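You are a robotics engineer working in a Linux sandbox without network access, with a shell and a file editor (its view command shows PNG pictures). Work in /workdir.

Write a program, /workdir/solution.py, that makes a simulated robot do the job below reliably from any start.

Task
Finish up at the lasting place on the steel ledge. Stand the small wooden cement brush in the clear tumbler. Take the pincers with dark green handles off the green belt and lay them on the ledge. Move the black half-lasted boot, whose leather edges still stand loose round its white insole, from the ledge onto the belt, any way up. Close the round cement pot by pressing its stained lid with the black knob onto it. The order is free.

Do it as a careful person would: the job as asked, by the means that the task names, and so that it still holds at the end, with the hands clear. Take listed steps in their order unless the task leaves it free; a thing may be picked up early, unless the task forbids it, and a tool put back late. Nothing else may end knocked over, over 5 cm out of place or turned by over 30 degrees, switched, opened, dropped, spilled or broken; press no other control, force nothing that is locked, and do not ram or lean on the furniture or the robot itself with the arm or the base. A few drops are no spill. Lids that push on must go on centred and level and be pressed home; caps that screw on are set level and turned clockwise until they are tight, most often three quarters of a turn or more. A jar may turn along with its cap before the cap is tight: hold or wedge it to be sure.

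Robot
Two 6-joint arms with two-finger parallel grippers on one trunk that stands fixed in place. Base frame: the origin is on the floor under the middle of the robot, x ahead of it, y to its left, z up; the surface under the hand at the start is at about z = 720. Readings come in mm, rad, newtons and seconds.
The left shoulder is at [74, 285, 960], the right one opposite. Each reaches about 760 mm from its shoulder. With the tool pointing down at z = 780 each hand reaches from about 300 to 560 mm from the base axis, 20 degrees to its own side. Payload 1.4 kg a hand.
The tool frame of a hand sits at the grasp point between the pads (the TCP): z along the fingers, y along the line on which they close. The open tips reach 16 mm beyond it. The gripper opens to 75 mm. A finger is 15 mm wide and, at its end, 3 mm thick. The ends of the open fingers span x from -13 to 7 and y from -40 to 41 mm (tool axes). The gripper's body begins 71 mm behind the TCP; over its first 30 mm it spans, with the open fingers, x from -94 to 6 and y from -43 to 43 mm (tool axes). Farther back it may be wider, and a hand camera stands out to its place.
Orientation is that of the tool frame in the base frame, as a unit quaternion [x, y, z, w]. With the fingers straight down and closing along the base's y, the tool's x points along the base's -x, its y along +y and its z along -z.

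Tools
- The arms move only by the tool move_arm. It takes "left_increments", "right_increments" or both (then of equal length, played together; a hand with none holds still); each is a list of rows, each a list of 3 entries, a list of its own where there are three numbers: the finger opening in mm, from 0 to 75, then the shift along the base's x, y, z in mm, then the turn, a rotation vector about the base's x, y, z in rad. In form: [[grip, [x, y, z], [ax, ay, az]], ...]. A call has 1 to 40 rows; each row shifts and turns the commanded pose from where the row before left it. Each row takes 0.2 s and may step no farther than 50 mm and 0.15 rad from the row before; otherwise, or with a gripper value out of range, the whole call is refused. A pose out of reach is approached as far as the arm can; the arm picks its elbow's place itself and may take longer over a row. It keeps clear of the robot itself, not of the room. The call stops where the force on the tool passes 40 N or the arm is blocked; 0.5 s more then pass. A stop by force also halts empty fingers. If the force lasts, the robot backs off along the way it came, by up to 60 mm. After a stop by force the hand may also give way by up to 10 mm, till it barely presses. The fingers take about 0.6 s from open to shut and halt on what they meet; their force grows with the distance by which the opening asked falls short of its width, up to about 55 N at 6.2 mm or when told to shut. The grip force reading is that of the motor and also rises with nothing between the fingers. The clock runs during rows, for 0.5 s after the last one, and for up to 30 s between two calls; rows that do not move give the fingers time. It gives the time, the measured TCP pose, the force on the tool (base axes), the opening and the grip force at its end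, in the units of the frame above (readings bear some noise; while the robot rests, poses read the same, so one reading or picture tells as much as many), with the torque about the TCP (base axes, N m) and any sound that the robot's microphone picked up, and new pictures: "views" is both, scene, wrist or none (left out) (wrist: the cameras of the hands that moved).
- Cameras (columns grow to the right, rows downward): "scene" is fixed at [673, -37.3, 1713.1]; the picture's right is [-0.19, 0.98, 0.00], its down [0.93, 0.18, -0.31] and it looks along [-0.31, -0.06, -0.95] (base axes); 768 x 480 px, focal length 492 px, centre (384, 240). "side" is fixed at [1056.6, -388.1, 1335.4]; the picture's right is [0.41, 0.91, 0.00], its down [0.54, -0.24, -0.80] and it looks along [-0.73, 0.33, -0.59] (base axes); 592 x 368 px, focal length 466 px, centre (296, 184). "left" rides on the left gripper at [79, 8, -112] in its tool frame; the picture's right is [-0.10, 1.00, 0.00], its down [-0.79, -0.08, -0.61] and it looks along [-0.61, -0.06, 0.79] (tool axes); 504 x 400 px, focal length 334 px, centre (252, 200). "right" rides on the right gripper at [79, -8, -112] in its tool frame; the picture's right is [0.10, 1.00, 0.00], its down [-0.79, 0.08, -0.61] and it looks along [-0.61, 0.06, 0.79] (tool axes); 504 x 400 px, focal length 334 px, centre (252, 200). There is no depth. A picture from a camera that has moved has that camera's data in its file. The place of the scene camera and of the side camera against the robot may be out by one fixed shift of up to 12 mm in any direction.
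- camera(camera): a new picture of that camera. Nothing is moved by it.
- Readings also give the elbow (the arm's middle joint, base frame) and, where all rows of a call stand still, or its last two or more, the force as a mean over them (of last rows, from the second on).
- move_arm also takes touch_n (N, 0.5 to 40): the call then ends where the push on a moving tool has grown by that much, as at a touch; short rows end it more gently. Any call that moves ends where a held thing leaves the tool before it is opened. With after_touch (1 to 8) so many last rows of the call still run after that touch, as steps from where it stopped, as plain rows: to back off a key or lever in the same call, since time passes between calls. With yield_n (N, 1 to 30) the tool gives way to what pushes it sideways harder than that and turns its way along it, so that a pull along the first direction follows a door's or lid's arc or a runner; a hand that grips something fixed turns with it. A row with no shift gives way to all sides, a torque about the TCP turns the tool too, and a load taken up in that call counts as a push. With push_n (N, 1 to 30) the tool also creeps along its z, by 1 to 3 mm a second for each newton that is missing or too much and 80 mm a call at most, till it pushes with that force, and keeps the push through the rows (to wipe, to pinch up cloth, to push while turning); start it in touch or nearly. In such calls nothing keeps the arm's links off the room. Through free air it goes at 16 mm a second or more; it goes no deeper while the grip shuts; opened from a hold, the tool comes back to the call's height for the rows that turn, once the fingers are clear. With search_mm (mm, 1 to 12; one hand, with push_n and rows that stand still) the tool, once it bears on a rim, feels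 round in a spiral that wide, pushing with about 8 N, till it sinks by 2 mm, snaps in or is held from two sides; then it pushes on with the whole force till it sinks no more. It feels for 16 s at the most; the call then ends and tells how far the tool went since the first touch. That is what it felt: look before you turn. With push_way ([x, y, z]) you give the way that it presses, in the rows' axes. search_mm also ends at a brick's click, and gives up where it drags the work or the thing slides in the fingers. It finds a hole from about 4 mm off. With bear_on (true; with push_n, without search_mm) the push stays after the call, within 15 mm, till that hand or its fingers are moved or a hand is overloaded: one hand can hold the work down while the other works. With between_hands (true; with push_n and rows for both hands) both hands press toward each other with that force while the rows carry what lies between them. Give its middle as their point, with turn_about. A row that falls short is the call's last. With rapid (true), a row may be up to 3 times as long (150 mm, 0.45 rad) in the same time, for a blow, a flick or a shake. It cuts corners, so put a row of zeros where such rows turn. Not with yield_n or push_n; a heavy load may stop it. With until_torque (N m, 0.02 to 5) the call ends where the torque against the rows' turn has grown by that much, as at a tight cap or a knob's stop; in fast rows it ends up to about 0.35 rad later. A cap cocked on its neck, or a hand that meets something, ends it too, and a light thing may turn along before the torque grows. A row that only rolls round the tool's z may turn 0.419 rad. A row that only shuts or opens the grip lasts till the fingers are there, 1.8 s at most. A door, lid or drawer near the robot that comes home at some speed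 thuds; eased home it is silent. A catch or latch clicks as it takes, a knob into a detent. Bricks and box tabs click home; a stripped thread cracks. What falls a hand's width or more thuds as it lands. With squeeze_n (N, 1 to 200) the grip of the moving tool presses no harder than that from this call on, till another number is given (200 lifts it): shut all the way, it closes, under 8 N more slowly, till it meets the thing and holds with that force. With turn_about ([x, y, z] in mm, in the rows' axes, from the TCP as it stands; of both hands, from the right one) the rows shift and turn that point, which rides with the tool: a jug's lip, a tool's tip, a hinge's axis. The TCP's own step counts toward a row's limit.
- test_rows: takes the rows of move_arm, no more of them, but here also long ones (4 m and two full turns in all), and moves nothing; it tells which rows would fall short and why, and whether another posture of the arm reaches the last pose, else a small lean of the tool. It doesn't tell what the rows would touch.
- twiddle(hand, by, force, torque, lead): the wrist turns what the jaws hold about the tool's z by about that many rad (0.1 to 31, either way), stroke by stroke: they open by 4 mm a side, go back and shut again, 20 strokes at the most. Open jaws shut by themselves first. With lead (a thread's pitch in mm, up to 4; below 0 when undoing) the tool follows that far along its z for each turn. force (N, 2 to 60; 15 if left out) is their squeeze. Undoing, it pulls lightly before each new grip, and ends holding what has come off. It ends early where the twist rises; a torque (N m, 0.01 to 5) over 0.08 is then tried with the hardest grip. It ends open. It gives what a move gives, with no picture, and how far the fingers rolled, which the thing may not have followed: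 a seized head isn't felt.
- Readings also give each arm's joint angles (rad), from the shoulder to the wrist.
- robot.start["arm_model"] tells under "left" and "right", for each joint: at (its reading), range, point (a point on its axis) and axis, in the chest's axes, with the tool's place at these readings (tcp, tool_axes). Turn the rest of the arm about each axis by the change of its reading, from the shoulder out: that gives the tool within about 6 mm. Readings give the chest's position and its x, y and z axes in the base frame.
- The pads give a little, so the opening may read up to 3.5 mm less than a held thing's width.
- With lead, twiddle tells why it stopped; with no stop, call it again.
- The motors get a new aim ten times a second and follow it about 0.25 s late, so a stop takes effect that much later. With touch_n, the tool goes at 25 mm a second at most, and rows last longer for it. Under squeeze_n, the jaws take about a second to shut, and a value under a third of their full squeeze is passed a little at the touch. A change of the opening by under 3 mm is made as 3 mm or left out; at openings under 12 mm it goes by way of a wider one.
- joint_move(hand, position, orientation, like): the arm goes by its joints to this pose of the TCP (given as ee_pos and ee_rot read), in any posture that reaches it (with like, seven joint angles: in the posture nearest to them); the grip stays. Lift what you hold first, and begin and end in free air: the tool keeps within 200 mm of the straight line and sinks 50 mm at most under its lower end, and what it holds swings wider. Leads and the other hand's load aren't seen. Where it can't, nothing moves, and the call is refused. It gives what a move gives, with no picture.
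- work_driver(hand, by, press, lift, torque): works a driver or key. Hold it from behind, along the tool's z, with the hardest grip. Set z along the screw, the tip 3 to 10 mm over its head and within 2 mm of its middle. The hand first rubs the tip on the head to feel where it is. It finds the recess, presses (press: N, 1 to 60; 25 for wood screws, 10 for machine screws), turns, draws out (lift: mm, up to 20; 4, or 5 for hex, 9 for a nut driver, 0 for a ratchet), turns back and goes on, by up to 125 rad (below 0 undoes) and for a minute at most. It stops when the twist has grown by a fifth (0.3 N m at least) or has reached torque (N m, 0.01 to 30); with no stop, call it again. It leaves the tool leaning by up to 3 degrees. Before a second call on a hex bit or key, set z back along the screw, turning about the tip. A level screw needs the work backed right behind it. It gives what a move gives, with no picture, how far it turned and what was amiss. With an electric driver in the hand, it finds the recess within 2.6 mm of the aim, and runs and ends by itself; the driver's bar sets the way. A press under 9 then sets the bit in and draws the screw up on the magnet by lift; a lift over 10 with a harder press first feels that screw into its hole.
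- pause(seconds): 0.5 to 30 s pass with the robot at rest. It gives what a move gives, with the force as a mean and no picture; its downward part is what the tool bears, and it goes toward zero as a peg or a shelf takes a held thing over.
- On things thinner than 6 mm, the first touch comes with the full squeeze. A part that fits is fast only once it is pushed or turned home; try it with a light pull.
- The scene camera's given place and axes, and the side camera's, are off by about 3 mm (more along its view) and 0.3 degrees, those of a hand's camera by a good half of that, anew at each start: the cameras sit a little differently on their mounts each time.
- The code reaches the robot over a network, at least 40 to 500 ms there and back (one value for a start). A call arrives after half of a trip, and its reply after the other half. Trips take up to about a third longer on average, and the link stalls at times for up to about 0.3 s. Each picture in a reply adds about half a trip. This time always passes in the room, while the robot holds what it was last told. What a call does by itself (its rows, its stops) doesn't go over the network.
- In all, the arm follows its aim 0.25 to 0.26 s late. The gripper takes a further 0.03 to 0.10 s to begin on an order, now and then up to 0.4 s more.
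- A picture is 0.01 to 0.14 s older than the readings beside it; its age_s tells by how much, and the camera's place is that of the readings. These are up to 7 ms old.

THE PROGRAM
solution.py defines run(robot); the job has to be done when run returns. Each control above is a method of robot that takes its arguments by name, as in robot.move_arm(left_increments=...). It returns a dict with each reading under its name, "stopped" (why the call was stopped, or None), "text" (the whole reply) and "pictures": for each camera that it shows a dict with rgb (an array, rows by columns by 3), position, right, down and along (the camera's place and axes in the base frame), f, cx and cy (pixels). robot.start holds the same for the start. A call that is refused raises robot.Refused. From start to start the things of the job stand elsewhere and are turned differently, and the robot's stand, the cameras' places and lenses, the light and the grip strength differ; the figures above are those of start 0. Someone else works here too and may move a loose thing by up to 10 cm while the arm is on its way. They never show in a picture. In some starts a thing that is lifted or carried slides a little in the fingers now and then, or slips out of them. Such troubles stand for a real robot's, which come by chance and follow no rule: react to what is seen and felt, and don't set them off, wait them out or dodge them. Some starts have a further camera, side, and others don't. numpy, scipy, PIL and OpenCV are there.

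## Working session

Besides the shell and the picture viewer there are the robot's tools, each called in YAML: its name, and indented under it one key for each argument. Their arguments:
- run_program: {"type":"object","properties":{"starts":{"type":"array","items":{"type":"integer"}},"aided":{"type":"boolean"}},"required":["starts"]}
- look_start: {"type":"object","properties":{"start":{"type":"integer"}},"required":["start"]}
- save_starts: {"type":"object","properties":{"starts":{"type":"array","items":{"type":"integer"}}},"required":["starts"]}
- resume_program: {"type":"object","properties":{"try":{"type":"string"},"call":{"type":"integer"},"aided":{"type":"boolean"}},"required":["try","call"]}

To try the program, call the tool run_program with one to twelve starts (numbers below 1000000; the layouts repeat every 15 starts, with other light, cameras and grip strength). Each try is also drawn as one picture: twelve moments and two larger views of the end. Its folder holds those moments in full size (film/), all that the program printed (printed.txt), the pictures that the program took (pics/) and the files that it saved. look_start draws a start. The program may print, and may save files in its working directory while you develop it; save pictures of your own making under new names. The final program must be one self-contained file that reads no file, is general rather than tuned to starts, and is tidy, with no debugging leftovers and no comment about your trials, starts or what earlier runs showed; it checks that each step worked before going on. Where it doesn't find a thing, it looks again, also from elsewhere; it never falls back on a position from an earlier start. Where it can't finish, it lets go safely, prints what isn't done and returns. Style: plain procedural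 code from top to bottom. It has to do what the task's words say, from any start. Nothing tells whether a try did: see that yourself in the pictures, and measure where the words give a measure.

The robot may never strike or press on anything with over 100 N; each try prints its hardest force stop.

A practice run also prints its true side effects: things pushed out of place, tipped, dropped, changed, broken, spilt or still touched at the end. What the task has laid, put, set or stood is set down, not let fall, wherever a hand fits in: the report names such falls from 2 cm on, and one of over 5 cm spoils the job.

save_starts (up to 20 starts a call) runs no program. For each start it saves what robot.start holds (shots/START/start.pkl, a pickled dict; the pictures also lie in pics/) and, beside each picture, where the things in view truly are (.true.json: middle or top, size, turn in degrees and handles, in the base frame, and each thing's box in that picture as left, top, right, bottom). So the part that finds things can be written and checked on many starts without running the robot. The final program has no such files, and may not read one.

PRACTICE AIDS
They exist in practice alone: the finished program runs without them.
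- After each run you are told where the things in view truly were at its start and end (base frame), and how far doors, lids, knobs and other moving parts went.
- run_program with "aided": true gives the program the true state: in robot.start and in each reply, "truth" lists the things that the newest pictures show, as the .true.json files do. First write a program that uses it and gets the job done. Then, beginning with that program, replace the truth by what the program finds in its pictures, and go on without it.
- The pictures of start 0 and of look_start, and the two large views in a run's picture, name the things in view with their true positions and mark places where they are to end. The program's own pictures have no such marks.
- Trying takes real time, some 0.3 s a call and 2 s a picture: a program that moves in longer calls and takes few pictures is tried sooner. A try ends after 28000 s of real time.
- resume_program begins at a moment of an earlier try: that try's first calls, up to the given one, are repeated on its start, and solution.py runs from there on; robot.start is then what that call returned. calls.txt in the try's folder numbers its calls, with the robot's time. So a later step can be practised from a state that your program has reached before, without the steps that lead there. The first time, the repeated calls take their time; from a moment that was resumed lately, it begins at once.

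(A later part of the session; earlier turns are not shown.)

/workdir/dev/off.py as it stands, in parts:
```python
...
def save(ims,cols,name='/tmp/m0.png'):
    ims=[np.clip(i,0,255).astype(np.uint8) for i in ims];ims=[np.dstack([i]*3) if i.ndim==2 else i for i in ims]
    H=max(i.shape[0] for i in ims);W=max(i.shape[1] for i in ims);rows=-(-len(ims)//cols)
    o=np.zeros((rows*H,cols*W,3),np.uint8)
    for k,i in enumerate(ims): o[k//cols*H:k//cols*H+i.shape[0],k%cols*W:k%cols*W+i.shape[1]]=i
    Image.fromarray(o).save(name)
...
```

View /tmp/end044.png

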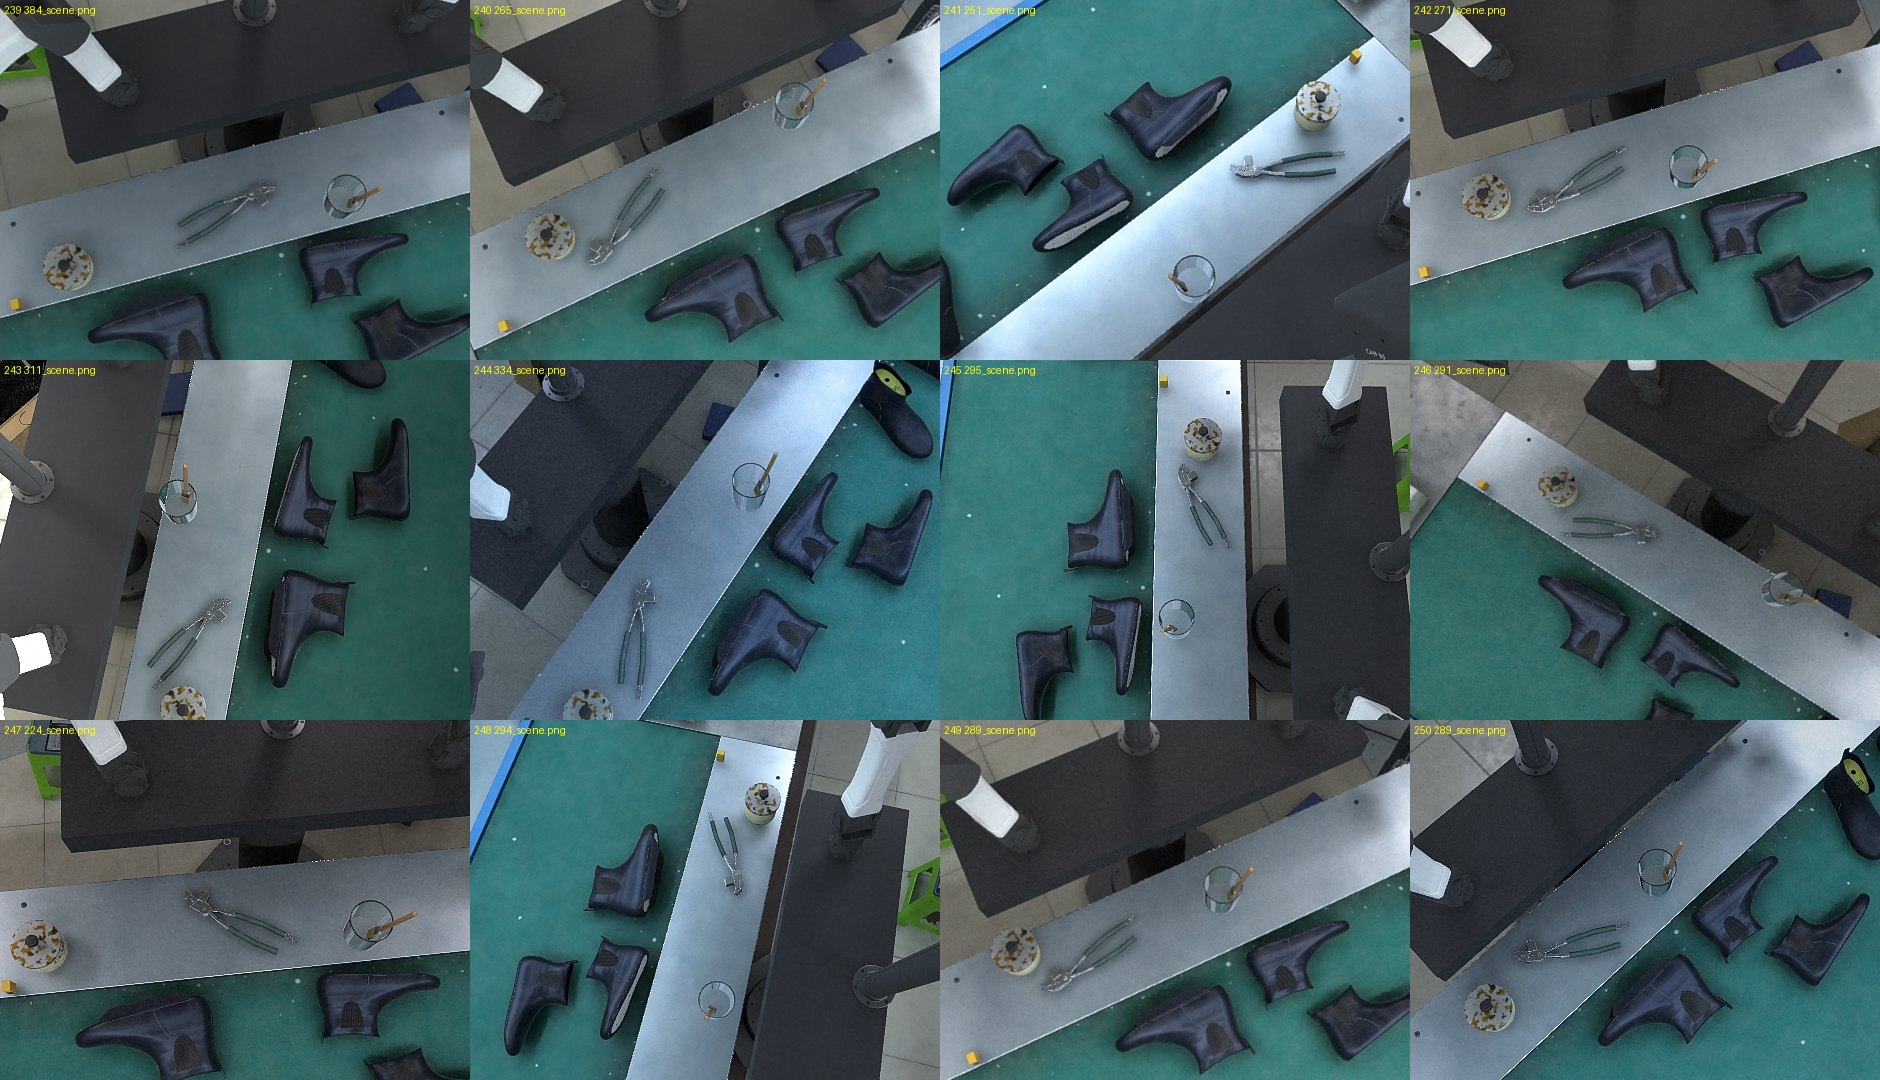

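```bash
cd /workdir/runs; head -5 044_start244/calls.txt | cut -c1-300; for s in 239 244 248 250; do echo "== $s"; grep -n -B4 -A2 "left the tool" 044_start$s/calls.txt | cut -c1-260; done; ls 044_start244/pics | tr '\n' ' '
```

```text
1 6.8 s move_arm
2 10.3 s move_arm
3 10.7 s camera
4 11.3 s camera
5 12.0 s camera
== 239
== 244
== 248
== 250
000_left.json 000_left.png 000_right.json 000_right.png 000_scene.json 000_scene.png 000_side.json 000_side.png 004_scene.json 004_scene.png 005_scene.json 005_scene.png 006_scene.json 006_scene.png 010_right.json 010_right.png 014_right.json 014_right.png 018_right.json 018_right.png 022_right.json 022_right.png 026_right.json 026_right.png 030_right.json 030_right.png 034_right.json 034_right.png 038_right.json 038_right.png 042_right.json 042_right.png 046_right.json 046_right.png 049_scene.json 049_scene.png 050_scene.json 050_scene.png 054_right.json 054_right.png 058_right.json 058_right.png 063_right.json 063_right.png 075_right.json 075_right.png 080_right.json 080_right.png 089_right.json 089_right.png 128_right.json 128_right.png 130_scene.json 130_scene.png 131_scene.json 131_scene.png 135_right.json 135_right.png 138_right.json 138_right.png 144_right.json 144_right.png 161_scene.json 161_scene.png 162_scene.json 162_scene.png 180_right.json 180_right.png 184_scene.json 184_scene.png 185_scene.json 185_scene.png 188_right.json 188_right.png 192_right.json 192_right.png 211_scene.json 211_scene.png 212_scene.json 212_scene.png 215_right.json 215_right.png 221_right.json 221_right.png 242_scene.json 242_scene.png 243_scene.json 243_scene.png 246_right.json 246_right.png 250_right.json 250_right.png 270_scene.json 270_scene.png 271_scene.json 271_scene.png 274_right.json 274_right.png 278_right.json 278_right.png 300_scene.json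 300_scene.png 301_scene.json 301_scene.png 304_right.json 304_right.png 309_right.json 309_right.png 333_scene.json 333_scene.png 334_scene.json 334_scene.png 
```

```bash
cd /workdir/runs; python3 -c "
import glob
from PIL import Image, ImageDraw
rows=[]
for s in (244,248,250):
    fs=sorted(glob.glob(f'044_start{s}/pics/*_scene.png'))
    keep=[];last=-9
    for f in fs:
        n=int(f.split('/')[-1][:3])
        if n-last>2 and n>140: keep.append(f)
        last=n
    r=[]
    for f in keep[-6:]:
        im=Image.open(f).convert('RGB').crop((200,60,560,440)).resize((324,342)); ImageDraw.Draw(im).text((4,4),f'{s} {f[-13:]}',fill='yellow'); r.append(im)
    rows.append(r)
m=Image.new('RGB',(324*6,342*3))
for j,r in enumerate(rows):
    for i,im in enumerate(r): m.paste(im,(i*324,j*342))
m.save('/tmp/slip044.png')
"
```

```text
(no output)
```

View /tmp/slip044.png

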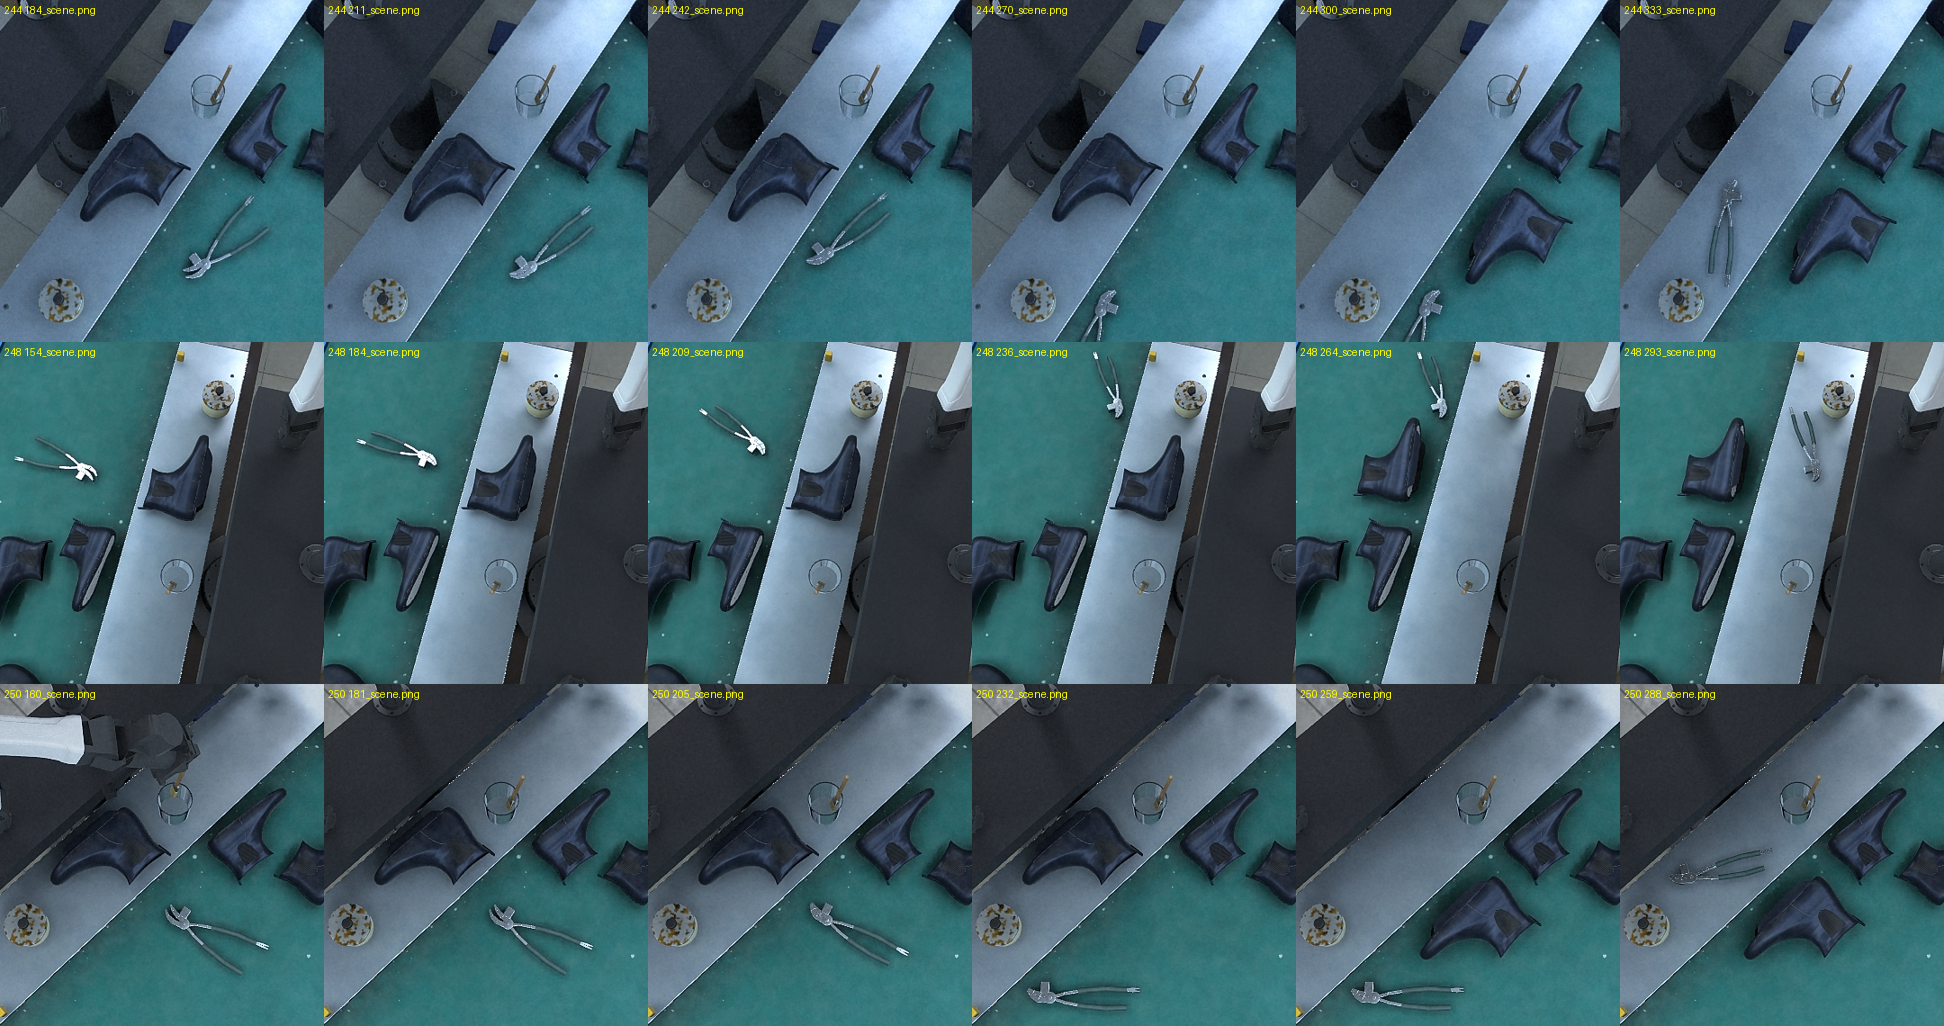

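```bash
cd /workdir; grep -n "^def " solution.py | tail -40; sed -n '/^def shift_pincers/,/^def [a-z_]*boot/p' solution.py | head -120
```

```text
1100:def usable(site, name, ways, rise):
1110:def take_hold(robot, site, name, way):
1131:def pick(robot, site, name, way, widths):
1152:def check_grip(site):
1158:def raise_load(robot, site, rise):
1168:def held_pose(site, at, yaw, up=0.0):
1175:def back_off(robot, arm, distance):
1184:def release(robot, site, opening, at=None, yaw=None):
1195:def set_down(robot, site, at, yaw):
1206:def free_places(site, name, middles, yaws, fits, heights):
1217:def carry(robot, site, name, ways, widths, places, rise=45):
1240:def put_back(robot, site):
1248:def let_go_safely(robot, site):
1270:def lid_in_hand(site, view, centre, axes):
1281:def over_pot(pot, centre, axes, rot, gap):
1287:def press_lid(robot, site, pose):
1312:def circle_lightly(robot, arm, radius, first):
1320:def lid_is_fast(robot, site, centre):
1340:def plan_lid(site):
1352:def bring_lid(robot, site, centre, axes, swing):
1371:def close_pot(robot, site):
1394:def into_tumbler(tumbler, foot, slant, bearing, ahead, up):
1400:def standing_grasps():
1406:def stand_brush(robot, site):
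1450:def turn_brush(robot, site):
1467:def pincers_grasps(lean=0.4, margin=0.2):
1474:def narrow_grasps(pincers, margin, skews):
1492:def pincers_pulls(site, heights):
1509:def fetch_pincers(robot, site):
1524:def move_pincers(robot, site, places):
1532:def ledge_places(site, heights):
1542:def lay_pincers(robot, site):
1546:def clear_pincers_away(robot, site, sweep):
1560:def toe_grasps():
1567:def spares_pincers(site, footprint, ways):
1574:def boot_way(site, without):
1599:def slide_boot(robot, site):
1617:def undone(site):
1631:def work(robot, site):
1650:def run(robot):
```

```bash
cd /workdir/runs; echo 244; sed -n 184,272p 044_start244/calls.txt | awk '{printf "%s:%s:%s  ", $1,$2,$4} END{print ""}'; echo 248;  sed -n 154,238p 044_start248/calls.txt | awk '{printf "%s:%s:%s  ", $1,$2,$4} END{print ""}'; echo 250; sed -n 181,234p 044_start250/calls.txt | awk '{printf "%s:%s:%s  ", $1,$2,$4} END{print ""}'
```

```text
244
184:346.6:move_arm  185:347.7:move_arm  186:349.2:pause  187:349.6:camera  188:351.7:move_arm  189:352.9:move_arm  190:354.5:move_arm  191:355.8:move_arm  192:357.2:move_arm  193:358.5:move_arm  194:359.8:move_arm  195:361.2:move_arm  196:362.5:move_arm  197:365.0:move_arm  198:368.4:move_arm  199:369.7:move_arm  200:370.8:move_arm  201:372.0:move_arm  202:373.7:move_arm  203:375.3:move_arm  204:377.2:move_arm  205:379.7:move_arm  206:383.5:move_arm  207:384.0:camera  208:384.7:camera  209:396.5:move_arm  210:397.9:pause  211:398.3:camera  212:400.7:move_arm  213:401.8:move_arm  214:403.3:pause  215:403.8:camera  216:406.0:move_arm  217:407.7:move_arm  218:409.0:move_arm  219:410.4:move_arm  220:411.7:move_arm  221:413.1:move_arm  222:414.4:move_arm  223:415.7:move_arm  224:418.3:move_arm  225:420.7:move_arm  226:422.1:move_arm  227:427.2:move_arm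  228:429.1:move_arm  229:431.3:move_arm  230:433.2:move_arm  231:435.7:move_arm  232:439.3:move_arm  233:439.7:camera  234:440.4:camera  235:454.4:move_arm  236:455.8:pause  237:456.2:camera  238:458.2:move_arm  239:459.4:move_arm  240:460.8:pause  241:461.2:camera  242:464.7:move_arm  243:465.8:move_arm  244:467.0:move_arm  245:468.5:move_arm  246:469.7:move_arm  247:471.9:move_arm  248:473.5:move_arm  249:474.7:move_arm  250:475.8:move_arm  251:476.9:move_arm  252:482.7:move_arm  253:484.0:move_arm  254:485.2:move_arm  255:486.3:move_arm  256:488.2:move_arm  257:489.8:move_arm  258:491.7:move_arm  259:494.9:move_arm  260:499.0:move_arm  261:499.5:camera  262:500.1:camera  263:513.1:move_arm  264:514.5:pause  265:514.9:camera  266:517.1:move_arm  267:518.4:move_arm  268:519.5:move_arm  269:521.0:pause  270:521.4:camera  271:523.5:move_arm  272:524.7:move_arm  
248
154:257.7:move_arm  155:260.0:move_arm  156:265.0:move_arm  157:265.1:camera  158:265.4:camera  159:274.3:move_arm  160:275.5:pause  161:275.6:camera  162:277.8:move_arm  163:279.0:pause  164:279.2:camera  165:281.1:move_arm  166:282.7:move_arm  167:283.8:move_arm  168:284.9:move_arm  169:286.0:move_arm  170:287.1:move_arm  171:288.2:move_arm  172:289.3:move_arm  173:291.6:move_arm  174:293.7:move_arm  175:295.0:move_arm  176:297.3:move_arm  177:299.2:move_arm  178:301.5:move_arm  179:305.9:move_arm  180:306.1:camera  181:306.4:camera  182:315.1:move_arm  183:316.3:pause  184:316.5:camera  185:318.7:move_arm  186:319.9:pause  187:320.1:camera  188:322.0:move_arm  189:323.5:move_arm  190:324.6:move_arm  191:325.7:move_arm  192:326.8:move_arm  193:327.9:move_arm  194:329.0:move_arm  195:331.1:move_arm  196:333.2:move_arm  197:334.5:move_arm  198:338.0:move_arm  199:339.7:move_arm  200:340.6:move_arm  201:342.5:move_arm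  202:344.7:move_arm  203:347.0:move_arm  204:350.5:move_arm  205:350.7:camera  206:351.0:camera  207:358.4:move_arm  208:359.5:pause  209:359.7:camera  210:361.3:move_arm  211:362.2:move_arm  212:363.1:move_arm  213:364.3:pause  214:364.5:camera  215:367.6:move_arm  216:368.5:move_arm  217:369.8:move_arm  218:371.9:move_arm  219:373.2:move_arm  220:374.1:move_arm  221:375.0:move_arm  222:375.9:move_arm  223:381.6:move_arm  224:382.7:move_arm  225:383.6:move_arm  226:385.3:move_arm  227:386.6:move_arm  228:388.8:move_arm  229:391.7:move_arm  230:395.8:move_arm  231:396.0:camera  232:396.3:camera  233:402.4:move_arm  234:403.6:pause  235:403.8:camera  236:405.9:move_arm  237:406.8:move_arm  238:408.0:pause  
250
181:285.6:move_arm  182:286.6:pause  183:286.7:camera  184:288.4:move_arm  185:289.8:move_arm  186:290.8:move_arm  187:291.7:move_arm  188:292.7:move_arm  189:293.8:move_arm  190:294.8:move_arm  191:297.0:move_arm  192:298.9:move_arm  193:299.9:move_arm  194:303.7:move_arm  195:305.5:move_arm  196:306.2:move_arm  197:307.8:move_arm  198:309.4:move_arm  199:311.6:move_arm  200:314.9:move_arm  201:315.0:camera  202:315.1:camera  203:321.7:move_arm  204:322.8:pause  205:322.8:camera  206:324.5:move_arm  207:325.2:move_arm  208:326.0:move_arm  209:327.1:pause  210:327.1:camera  211:330.1:move_arm  212:330.8:move_arm  213:332.0:move_arm  214:332.8:move_arm  215:334.7:move_arm  216:335.9:move_arm  217:336.7:move_arm  218:342.1:move_arm  219:343.2:move_arm  220:344.0:move_arm  221:345.9:move_arm  222:347.0:move_arm  223:348.6:move_arm  224:351.4:move_arm  225:355.1:move_arm  226:355.2:camera  227:355.3:camera  228:362.0:move_arm  229:363.1:pause  230:363.1:camera  231:365.1:move_arm  232:366.0:move_arm  233:367.0:pause  234:367.1:camera  
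```

```bash
cd /workdir; sed -n 1490,1666p solution.py
```

```text
def pincers_pulls(site, heights):
    """Lists of straight pulls that run into nothing: those that bring the pincers nearer, then those into the open."""
    arm, pincers, pulls = site["arm"], site["things"]["pincers"], []
    rim, offset = outline(pincers), (pincers["at"] - arm["points"][0]) * [1, 1, 0]
    for length, swing in product(range(40, 170, 20), sorted(np.arange(10, -11, -1) * 0.3, key=abs)):
        pull = -length * heading(bearing_of(arm, pincers["at"]) + swing)
        passed = height_under(heights, np.linspace(rim, rim + pull, 6))
        on_bench = past_edge(site["edge"], rim + pull).min() > -LEDGE_WIDTH
        if on_bench and (passed <= passed[0]).all() and passed[-1].max() <= LEDGE_Z:
            pulls.append((max(EASY_REACH, np.linalg.norm(offset + pull)) + 0.3 * length, swing, pull))
    pulls.sort(key=lambda pull: pull[0])
    yield [pull for _, swing, pull in pulls if abs(swing) < 0.7 and np.linalg.norm(offset) > EASY_REACH]
    ways = grasps((0, 0, 0), 75, (0, np.pi), (0, 0.15, 0.3), [0], -PLACE_HEIGHT["pincers"])
    yield [pull for _, _, pull in pulls
           if any(graspable(site, pincers["at"] + pull, pincers["yaw"], way, 90, heights, 0.2) for way in ways)]


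def fetch_pincers(robot, site):
    """Drag pincers that lie too far out or too cramped for a sound grasp; tells whether there was a way."""
    arm, pincers, heights = site["arm"], site["things"]["pincers"], height_map(site, "pincers")
    for pulls in filter(None, pincers_pulls(site, heights)):
        for margin, skews in ((0.2, (0, 0.15, -0.15)), (0.1, (0, 0.15, -0.15)), (0.1, (0.4, -0.4, 0.6, -0.6))):
            for way, pull in product(usable(site, "pincers", narrow_grasps(pincers, margin, skews), 10), pulls):
                goal = pincers["at"] + pull
                if graspable(site, goal, pincers["yaw"], way, 60, heights):
                    pick(robot, site, "pincers", way, (5, 40))
                    go(robot, arm, *held_pose(site, goal, pincers["yaw"], 6), step=7, keep_lead=False)
                    set_down(robot, site, goal, pincers["yaw"])
                    return True
    return False


def move_pincers(robot, site, places):
    ways = list(usable(site, "pincers", pincers_grasps(), 45))
    if not ways and fetch_pincers(robot, site):
        return
    if not carry(robot, site, "pincers", ways + pincers_grasps(0.7, 0.1), (38, 56), places):
        raise Trouble("there is no way to take the pincers and lay them down")


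def ledge_places(site, heights):
    """The best free places for the pincers on the ledge, as (cost, place, yaw)."""
    pincers, middles = site["things"]["pincers"], bench_places(site, range(-150, -60, 15), range(-400, 200, 20))
    places = free_places(site, "pincers", middles, np.arange(24) * np.pi / 12,
                         lambda points: on_ledge(site, points, 18), heights)
    places = [(0.4 * np.linalg.norm(at - pincers["at"]) + 20 * abs(wrap(yaw - pincers["yaw"]))
               + abs(past_edge(site["edge"], at) + 108), at, yaw) for at, yaw in places]
    return sorted(places, key=lambda place: place[0])[:500]


def lay_pincers(robot, site):
    move_pincers(robot, site, ledge_places(site, height_map(site, "pincers", 30)))


def clear_pincers_away(robot, site, sweep):
    """Lay the pincers beside the boot's way: on the belt, where they need not pass over anything, or on the ledge."""
    pincers, heights = site["things"]["pincers"], height_map(site, "pincers", 25)
    stamp(heights, np.vstack([sweep + 35 * corner for corner in circle(8)]), 800)
    middles = bench_places(site, range(60, 240, 20), range(-560, 0, 20))
    places = free_places(site, "pincers", middles, np.arange(24) * np.pi / 12,
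                         lambda points: past_edge(site["edge"], points) > 15, heights)
    places = [(np.linalg.norm(at[:2] - [480, -400]) + 20 * abs(wrap(yaw - pincers["yaw"])) - 300, at, yaw)
              for at, yaw in places]
    move_pincers(robot, site, sorted(places, key=lambda place: place[0])[:500] + ledge_places(site, heights))


# ---------------------------------------------------------------- the boot

def toe_grasps():
    """Ways to take the boot's toe; last come those that need the least room, for a toe close to the robot."""
    twists, sides = (0, 0.2, -0.2), (0, 0.1, -0.1, 0.2, -0.2, 0.3, -0.3, 0.4, -0.4)
    return (grasps((6, 4, -14), 64, twists, (0, -0.15, 0.1), sides)
            + grasps((6, 6, -14), 55, twists, (0, 0.1, 0.25), (*sides, 0.5, -0.5)))


def spares_pincers(site, footprint, ways):
    """Whether the pincers could still be taken in one of these ways with the boot lying about here."""
    strangers = site["strangers"].copy()
    stamp(strangers, np.vstack([footprint + 20 * corner for corner in circle(8)]), site["things"]["boot"]["top"])
    return any(usable(dict(site, strangers=strangers), "pincers", ways, 45))


def boot_way(site, without):
    """A grasp of the toe and two straight legs that slide the boot onto the belt past everything, or None."""
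    boot, things = site["things"]["boot"], {name: thing for name, thing in site["things"].items() if name != without}
    heights, rim = height_map(dict(site, things=things), "boot", 12), outline(boot)
    taken = height_under(heights, rim) > LEDGE_Z
    ways = list(usable(site, "boot", toe_grasps(), 20))[:20]
    waiting = "pincers" in things and not lies_on_ledge(site, things["pincers"])
    takes = list(usable(site, "pincers", pincers_grasps(), 45))[:40] if waiting else None
    legs = product((0, -20, 20, -50, 50, -90, 90), (0, -20, 20, -50, 50, -90, 90, -140), (45, 30, 18))
    for first, last, beyond in sorted(legs, key=lambda leg: abs(leg[0]) + abs(leg[1]) + (45 - leg[2])):
        shifts = np.array([[0, first, 0], [beyond - past_edge(site["edge"], rim + [0, last, 0]).min(), last, 0]])
        steps = np.vstack([np.linspace([0, 0, 0], shifts[0], 6), np.linspace(*shifts, 20)])
        blocked = height_under(heights, rim + steps[:, None]) > LEDGE_Z
        if blocked[:, ~taken].any() or blocked[-8:].any():
            continue
        if waiting and not spares_pincers(site, rim + shifts[1], takes):
            continue
        for way in ways:
            stops = [shifts[1] + [12, 0, 0], *steps[::5]]
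            poses = [grasp_pose(dict(boot, at=boot["at"] + stop), way, up=14) for stop in stops]
            if feasible(site["arm"], poses, heights, 45):
                return way, shifts, (rim + steps[::5, None]).reshape(-1, 3)
    return None


def slide_boot(robot, site):
    arm, boot = site["arm"], site["things"]["boot"]
    plan = boot_way(site, None)
    if not plan:
        plan = boot_way(site, "pincers")
        if not plan:
            raise Trouble("there is no room for the boot on the belt")
        return clear_pincers_away(robot, site, plan[2])
    pick(robot, site, "boot", plan[0], (28, 52))
    raise_load(robot, site, 14)
    for shift in plan[1]:
        go(robot, arm, *held_pose(site, boot["at"] + shift, boot["yaw"], 14), step=10)
        check_grip(site)
    set_down(robot, site, boot["at"] + plan[1][-1] + (BELT_Z - LEDGE_Z) * UP, boot["yaw"])


# ---------------------------------------------------------------- the job

def undone(site):
    """The parts of the job that the last survey does not show done: (words, what does it, things needed)."""
    things, parts = site["things"], []
    if not (site["pressed"] and "lid" in things and things["lid"]["on_pot"]):
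        parts.append(("closing the cement pot", close_pot, ("lid", "pot")))
    if "brush" not in things or "shape" in things["brush"]:
        parts.append(("standing the brush in the tumbler", stand_brush, ("brush", "tumbler")))
    if "boot" not in things or past_edge(site["edge"], outline(things["boot"])).min() < 0:
        parts.append(("moving the boot onto the belt", slide_boot, ("boot",)))
    if "pincers" not in things or "pincers" in site["fallen"] or not lies_on_ledge(site, things["pincers"]):
        parts.append(("laying the pincers on the ledge", lay_pincers, ("pincers",)))
    return parts


def work(robot, site):
    """Survey the bench and do the first part that is left, over and over."""
    tries, fewest = {}, np.inf
    while True:
        survey(robot, site)
        if len(undone(site)) < fewest:
            tries, fewest = {}, len(undone(site))
        parts = [part for part in undone(site) if tries.get(part[0], 0) < TRIES and set(part[2]) <= set(site["things"])]
        if not parts:
            return
        words, do, _ = parts[0]
        tries[words] = tries.get(words, 0) + 1
        try:
            do(robot, site)
        except (Trouble, robot.Refused, ValueError, cv2.error) as trouble:
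            print("Trouble in %s: %s" % (words, trouble))
            let_go_safely(robot, site)


def run(robot):
    site = {"arm": make_arm(robot.start, "right"),
            "things": {},  # where things are now
            "last": {},  # where each was last seen or left
            "held": None,
            "fallen": set(),  # things that were not set down as planned
            "barred": [],  # attitudes of the tool in which the fingers did not get down
            "touch": 3.0,  # how much higher than reckoned the fingertips meet the bench
            "pressed": False, "pressings": 0}
    try:
        get_ready(robot, site)
        work(robot, site)
    except (Trouble, robot.Refused) as trouble:
        print("Giving up: %s" % trouble)
        let_go_safely(robot, site)
    left = [part[0] for part in undone(site)]
    print("Not done: " + "; ".join(left) if left else "All done.")
```

```bash
cd /workdir; sed -n 1108,1268p solution.py; grep -n "left the tool\|stopped" solution.py
```

```text
def take_hold(robot, site, name, way):
    """From close above, go down round a thing and shut the fingers."""
    arm, thing = site["arm"], site["things"][name]
    go(robot, arm, *grasp_pose(thing, way, back=12), step=8, touch_n=20)
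    settle(robot, arm, *grasp_pose(thing, way, back=12), within=2.5 if way["touch"] else 1.5, tries=3)
    p, rot = grasp_pose(thing, way)
    go(robot, arm, p, rot, step=4)
    if way["touch"]:
        touch_down(robot, arm, p[2])
    else:
        settle(robot, arm, p, rot, within=1.5, tries=2)
    short = where(arm)[0][2] - p[2]
    if short > (site["touch"] + 6 if way["touch"] else 9):
        site["barred"].append(rot)
        site["touch"] += 2
        raise Trouble("the fingers do not get down round the %s" % name)
    if way["touch"]:
        site["touch"] = short
    grip(robot, arm, 0, 6)


def pick(robot, site, name, way, widths):
    """Come down on a thing, looking at it on the way, and take it; widths: what the fingers then should read."""
    arm, thing = site["arm"], site["things"][name]
    high, low = STANDOFFS[name]
    arm["grip"] = way["opening"]
    travel(robot, arm, *grasp_pose(thing, way, back=high), height_map(site))
    look_at(robot, site, name)
    go(robot, arm, *grasp_pose(thing, way, back=low))
    settle(robot, arm, *grasp_pose(thing, way, back=low), within=2.5, tries=2)
    check_place(site, look(robot, arm), name, 20)
    take_hold(robot, site, name, way)
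    for shift in (7, 14):
        if name == "pincers" and 26 < arm["width"] < widths[0] + 3.5:  # on the bare shanks, short of the sleeves
            grip(robot, arm, way["opening"])
            take_hold(robot, site, name, dict(way, tcp=way["tcp"] - [shift, 0, 0]))
    p, rot = where(arm)
    arm["load"] = (at_height(outline(thing), thing["at"][2] - PLACE_HEIGHT[name]) - p) @ rot
    site["held"] = {"name": name, "thing": site["things"].pop(name), "way": way, "widths": widths, "pose": (p, rot)}
    check_grip(site)


def check_grip(site):
    held = site["held"]
    if not held["widths"][0] < site["arm"]["width"] < held["widths"][1]:
        raise Trouble("the fingers do not hold the %s as they should" % held["name"])


def raise_load(robot, site, rise):
    """Lift what has just been taken; at the end of the arm's reach, slantwise."""
    arm, (p, rot) = site["arm"], site["held"]["pose"]
    goals = [p + rise * UP - inward * heading(arm["q"][0]) for inward in (0, 10, 25, -10)]
    goal = next((goal for goal in goals if line(arm, arm["q"], goal, rot, 7)), goals[0])
    go(robot, arm, goal, rot, step=7, keep_lead=False)
    settle(robot, arm, goal, rot, within=6, tries=2)
    check_grip(site)


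def held_pose(site, at, yaw, up=0.0):
    """The tool's pose that brings the held thing to a place and yaw."""
    thing, (p, rot) = site["held"]["thing"], site["held"]["pose"]
    spin = about_z(yaw - thing["yaw"])
    return at + spin @ (p - thing["at"]) + up * UP, spin @ rot


def back_off(robot, arm, distance):
    """Draw the hand back along its fingers, as far of the distance as it can go."""
    p, rot = where(arm)
    for share, way in product((1.0, 0.6, 0.3), (-rot[:, 2], UP)):
        if line(arm, arm["q"], p + share * distance * way, rot, 12):
            go(robot, arm, p + share * distance * way, rot, step=12, keep_lead=False, may_stop=True)
            return


def release(robot, site, opening, at=None, yaw=None):
    """Open the fingers and draw back; the thing is then taken to lie at the given place."""
    arm, held = site["arm"], site["held"]
    ease_off(robot, arm)
    grip(robot, arm, opening)
    site["held"], arm["load"] = None, np.zeros((0, 3))
    if at is not None:
        site["things"][held["name"]] = site["last"][held["name"]] = dict(held["thing"], at=at, yaw=yaw)
    back_off(robot, arm, STANDOFFS[held["name"]][0])


def set_down(robot, site, at, yaw):
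    """From just above, lower the held thing till it rests at a place, and let go."""
    arm = site["arm"]
    go(robot, arm, *held_pose(site, at, yaw, 10), step=6)
    settle(robot, arm, *held_pose(site, at, yaw, 10), within=3, tries=2)
    if not bears(arm):
        go(robot, arm, *held_pose(site, at, yaw, -4), step=3, may_stop=True)
    site["fallen"].discard(site["held"]["name"])
    release(robot, site, min(site["held"]["way"]["opening"], arm["width"] + 24), at, yaw)


def free_places(site, name, middles, yaws, fits, heights):
    """Places and yaws at which a thing's footprint is free and fits(points) holds all over it."""
    local = outline(dict(site["things"][name], at=np.zeros(3), yaw=0.0))[::3]
    local = np.vstack([local, local * 0.5])
    for yaw in yaws:
        points = middles[:, None] + local @ about_z(yaw).T
        good = np.all(fits(points) & (height_under(heights, points) <= LEDGE_Z), 1)
        for middle in middles[good]:
            yield np.array([*middle[:2], floor_at(site["edge"], middle) + PLACE_HEIGHT[name]]), yaw


def carry(robot, site, name, ways, widths, places, rise=45):
    """Move a thing to the best of the places, given as (cost, place, yaw), that goes with a grasp."""
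    arm, thing, heights = site["arm"], site["things"][name], height_map(site, name)
    places = sorted(places, key=lambda place: place[0])
    for way in usable(site, name, ways, rise):
        p, rot = grasp_pose(thing, way)
        laden = dict(arm, width=widths[1], grip=0, load=(at_height(outline(thing), BELT_Z) - p) @ rot)
        start, options = reach(arm, p + rise * UP, rot), []
        for cost, at, yaw in places:
            poses = [grasp_pose({"at": at, "yaw": yaw}, way, *offset) for offset in ((0, rise), (0, 0), (60, 0))]
            if len(options) < 25 and feasible(arm, poses, heights, way["opening"], way["margin"]):
                options.append((cost + 1.5 * plan_travel(laden, start, reach(arm, *poses[0]), heights)[1], at, yaw))
        cost, at, yaw = min(options, key=lambda option: option[0], default=(np.inf, None, None))
        if cost < np.inf:
            pick(robot, site, name, way, widths)
            raise_load(robot, site, rise)
            travel(robot, arm, *held_pose(site, at, yaw, rise), heights)
            check_grip(site)
            set_down(robot, site, at, yaw)
            return True
    return False


def put_back(robot, site):
    arm, held = site["arm"], site["held"]
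    at, yaw = held["thing"]["at"], held["thing"]["yaw"]
    if np.linalg.norm(where(arm)[0] - held["pose"][0]) > 65:
        travel(robot, arm, *held_pose(site, at, yaw, 45), height_map(site))
    set_down(robot, site, at, yaw)


def let_go_safely(robot, site):
    """After trouble: put back what is still held, or else lower it where it is, and get the hand clear."""
    arm, held = site["arm"], site["held"]
    if held and arm["width"] > 3 and held["name"] != "boot":
        try:
            put_back(robot, site)
        except Trouble as trouble:
            print("Trouble in putting the %s back: %s" % (held["name"], trouble))
    if site["held"]:
        carried = where(arm)[0] - held["pose"][0]
        site["fallen"].add(held["name"])
        site["last"][held["name"]] = dict(held["thing"], at=held["thing"]["at"] + carried * [1, 1, 0])
        drop = carried[2] + 4
        if arm["width"] > 3 and drop > 0:
            nudge(robot, arm, -drop * UP, int(drop / 4) + 1, may_stop=True, touch_n=15)
        release(robot, site, held["way"]["opening"])
    else:
        back_off(robot, arm, 50)


# ---------------------------------------------------------------- the lid
206:        if reply["stopped"] or short:
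210:    arm["aim"] = arm["read"] if reply["stopped"] or astray else (p, rot)
211:    arm["adrift"] = not reply["stopped"] and (short or astray or arm["adrift"])
212:    if (reply["stopped"] or astray) and not may_stop:
213:        raise Trouble("the arm does not get there: %s" % (reply["stopped"] or "it falls short"))
```

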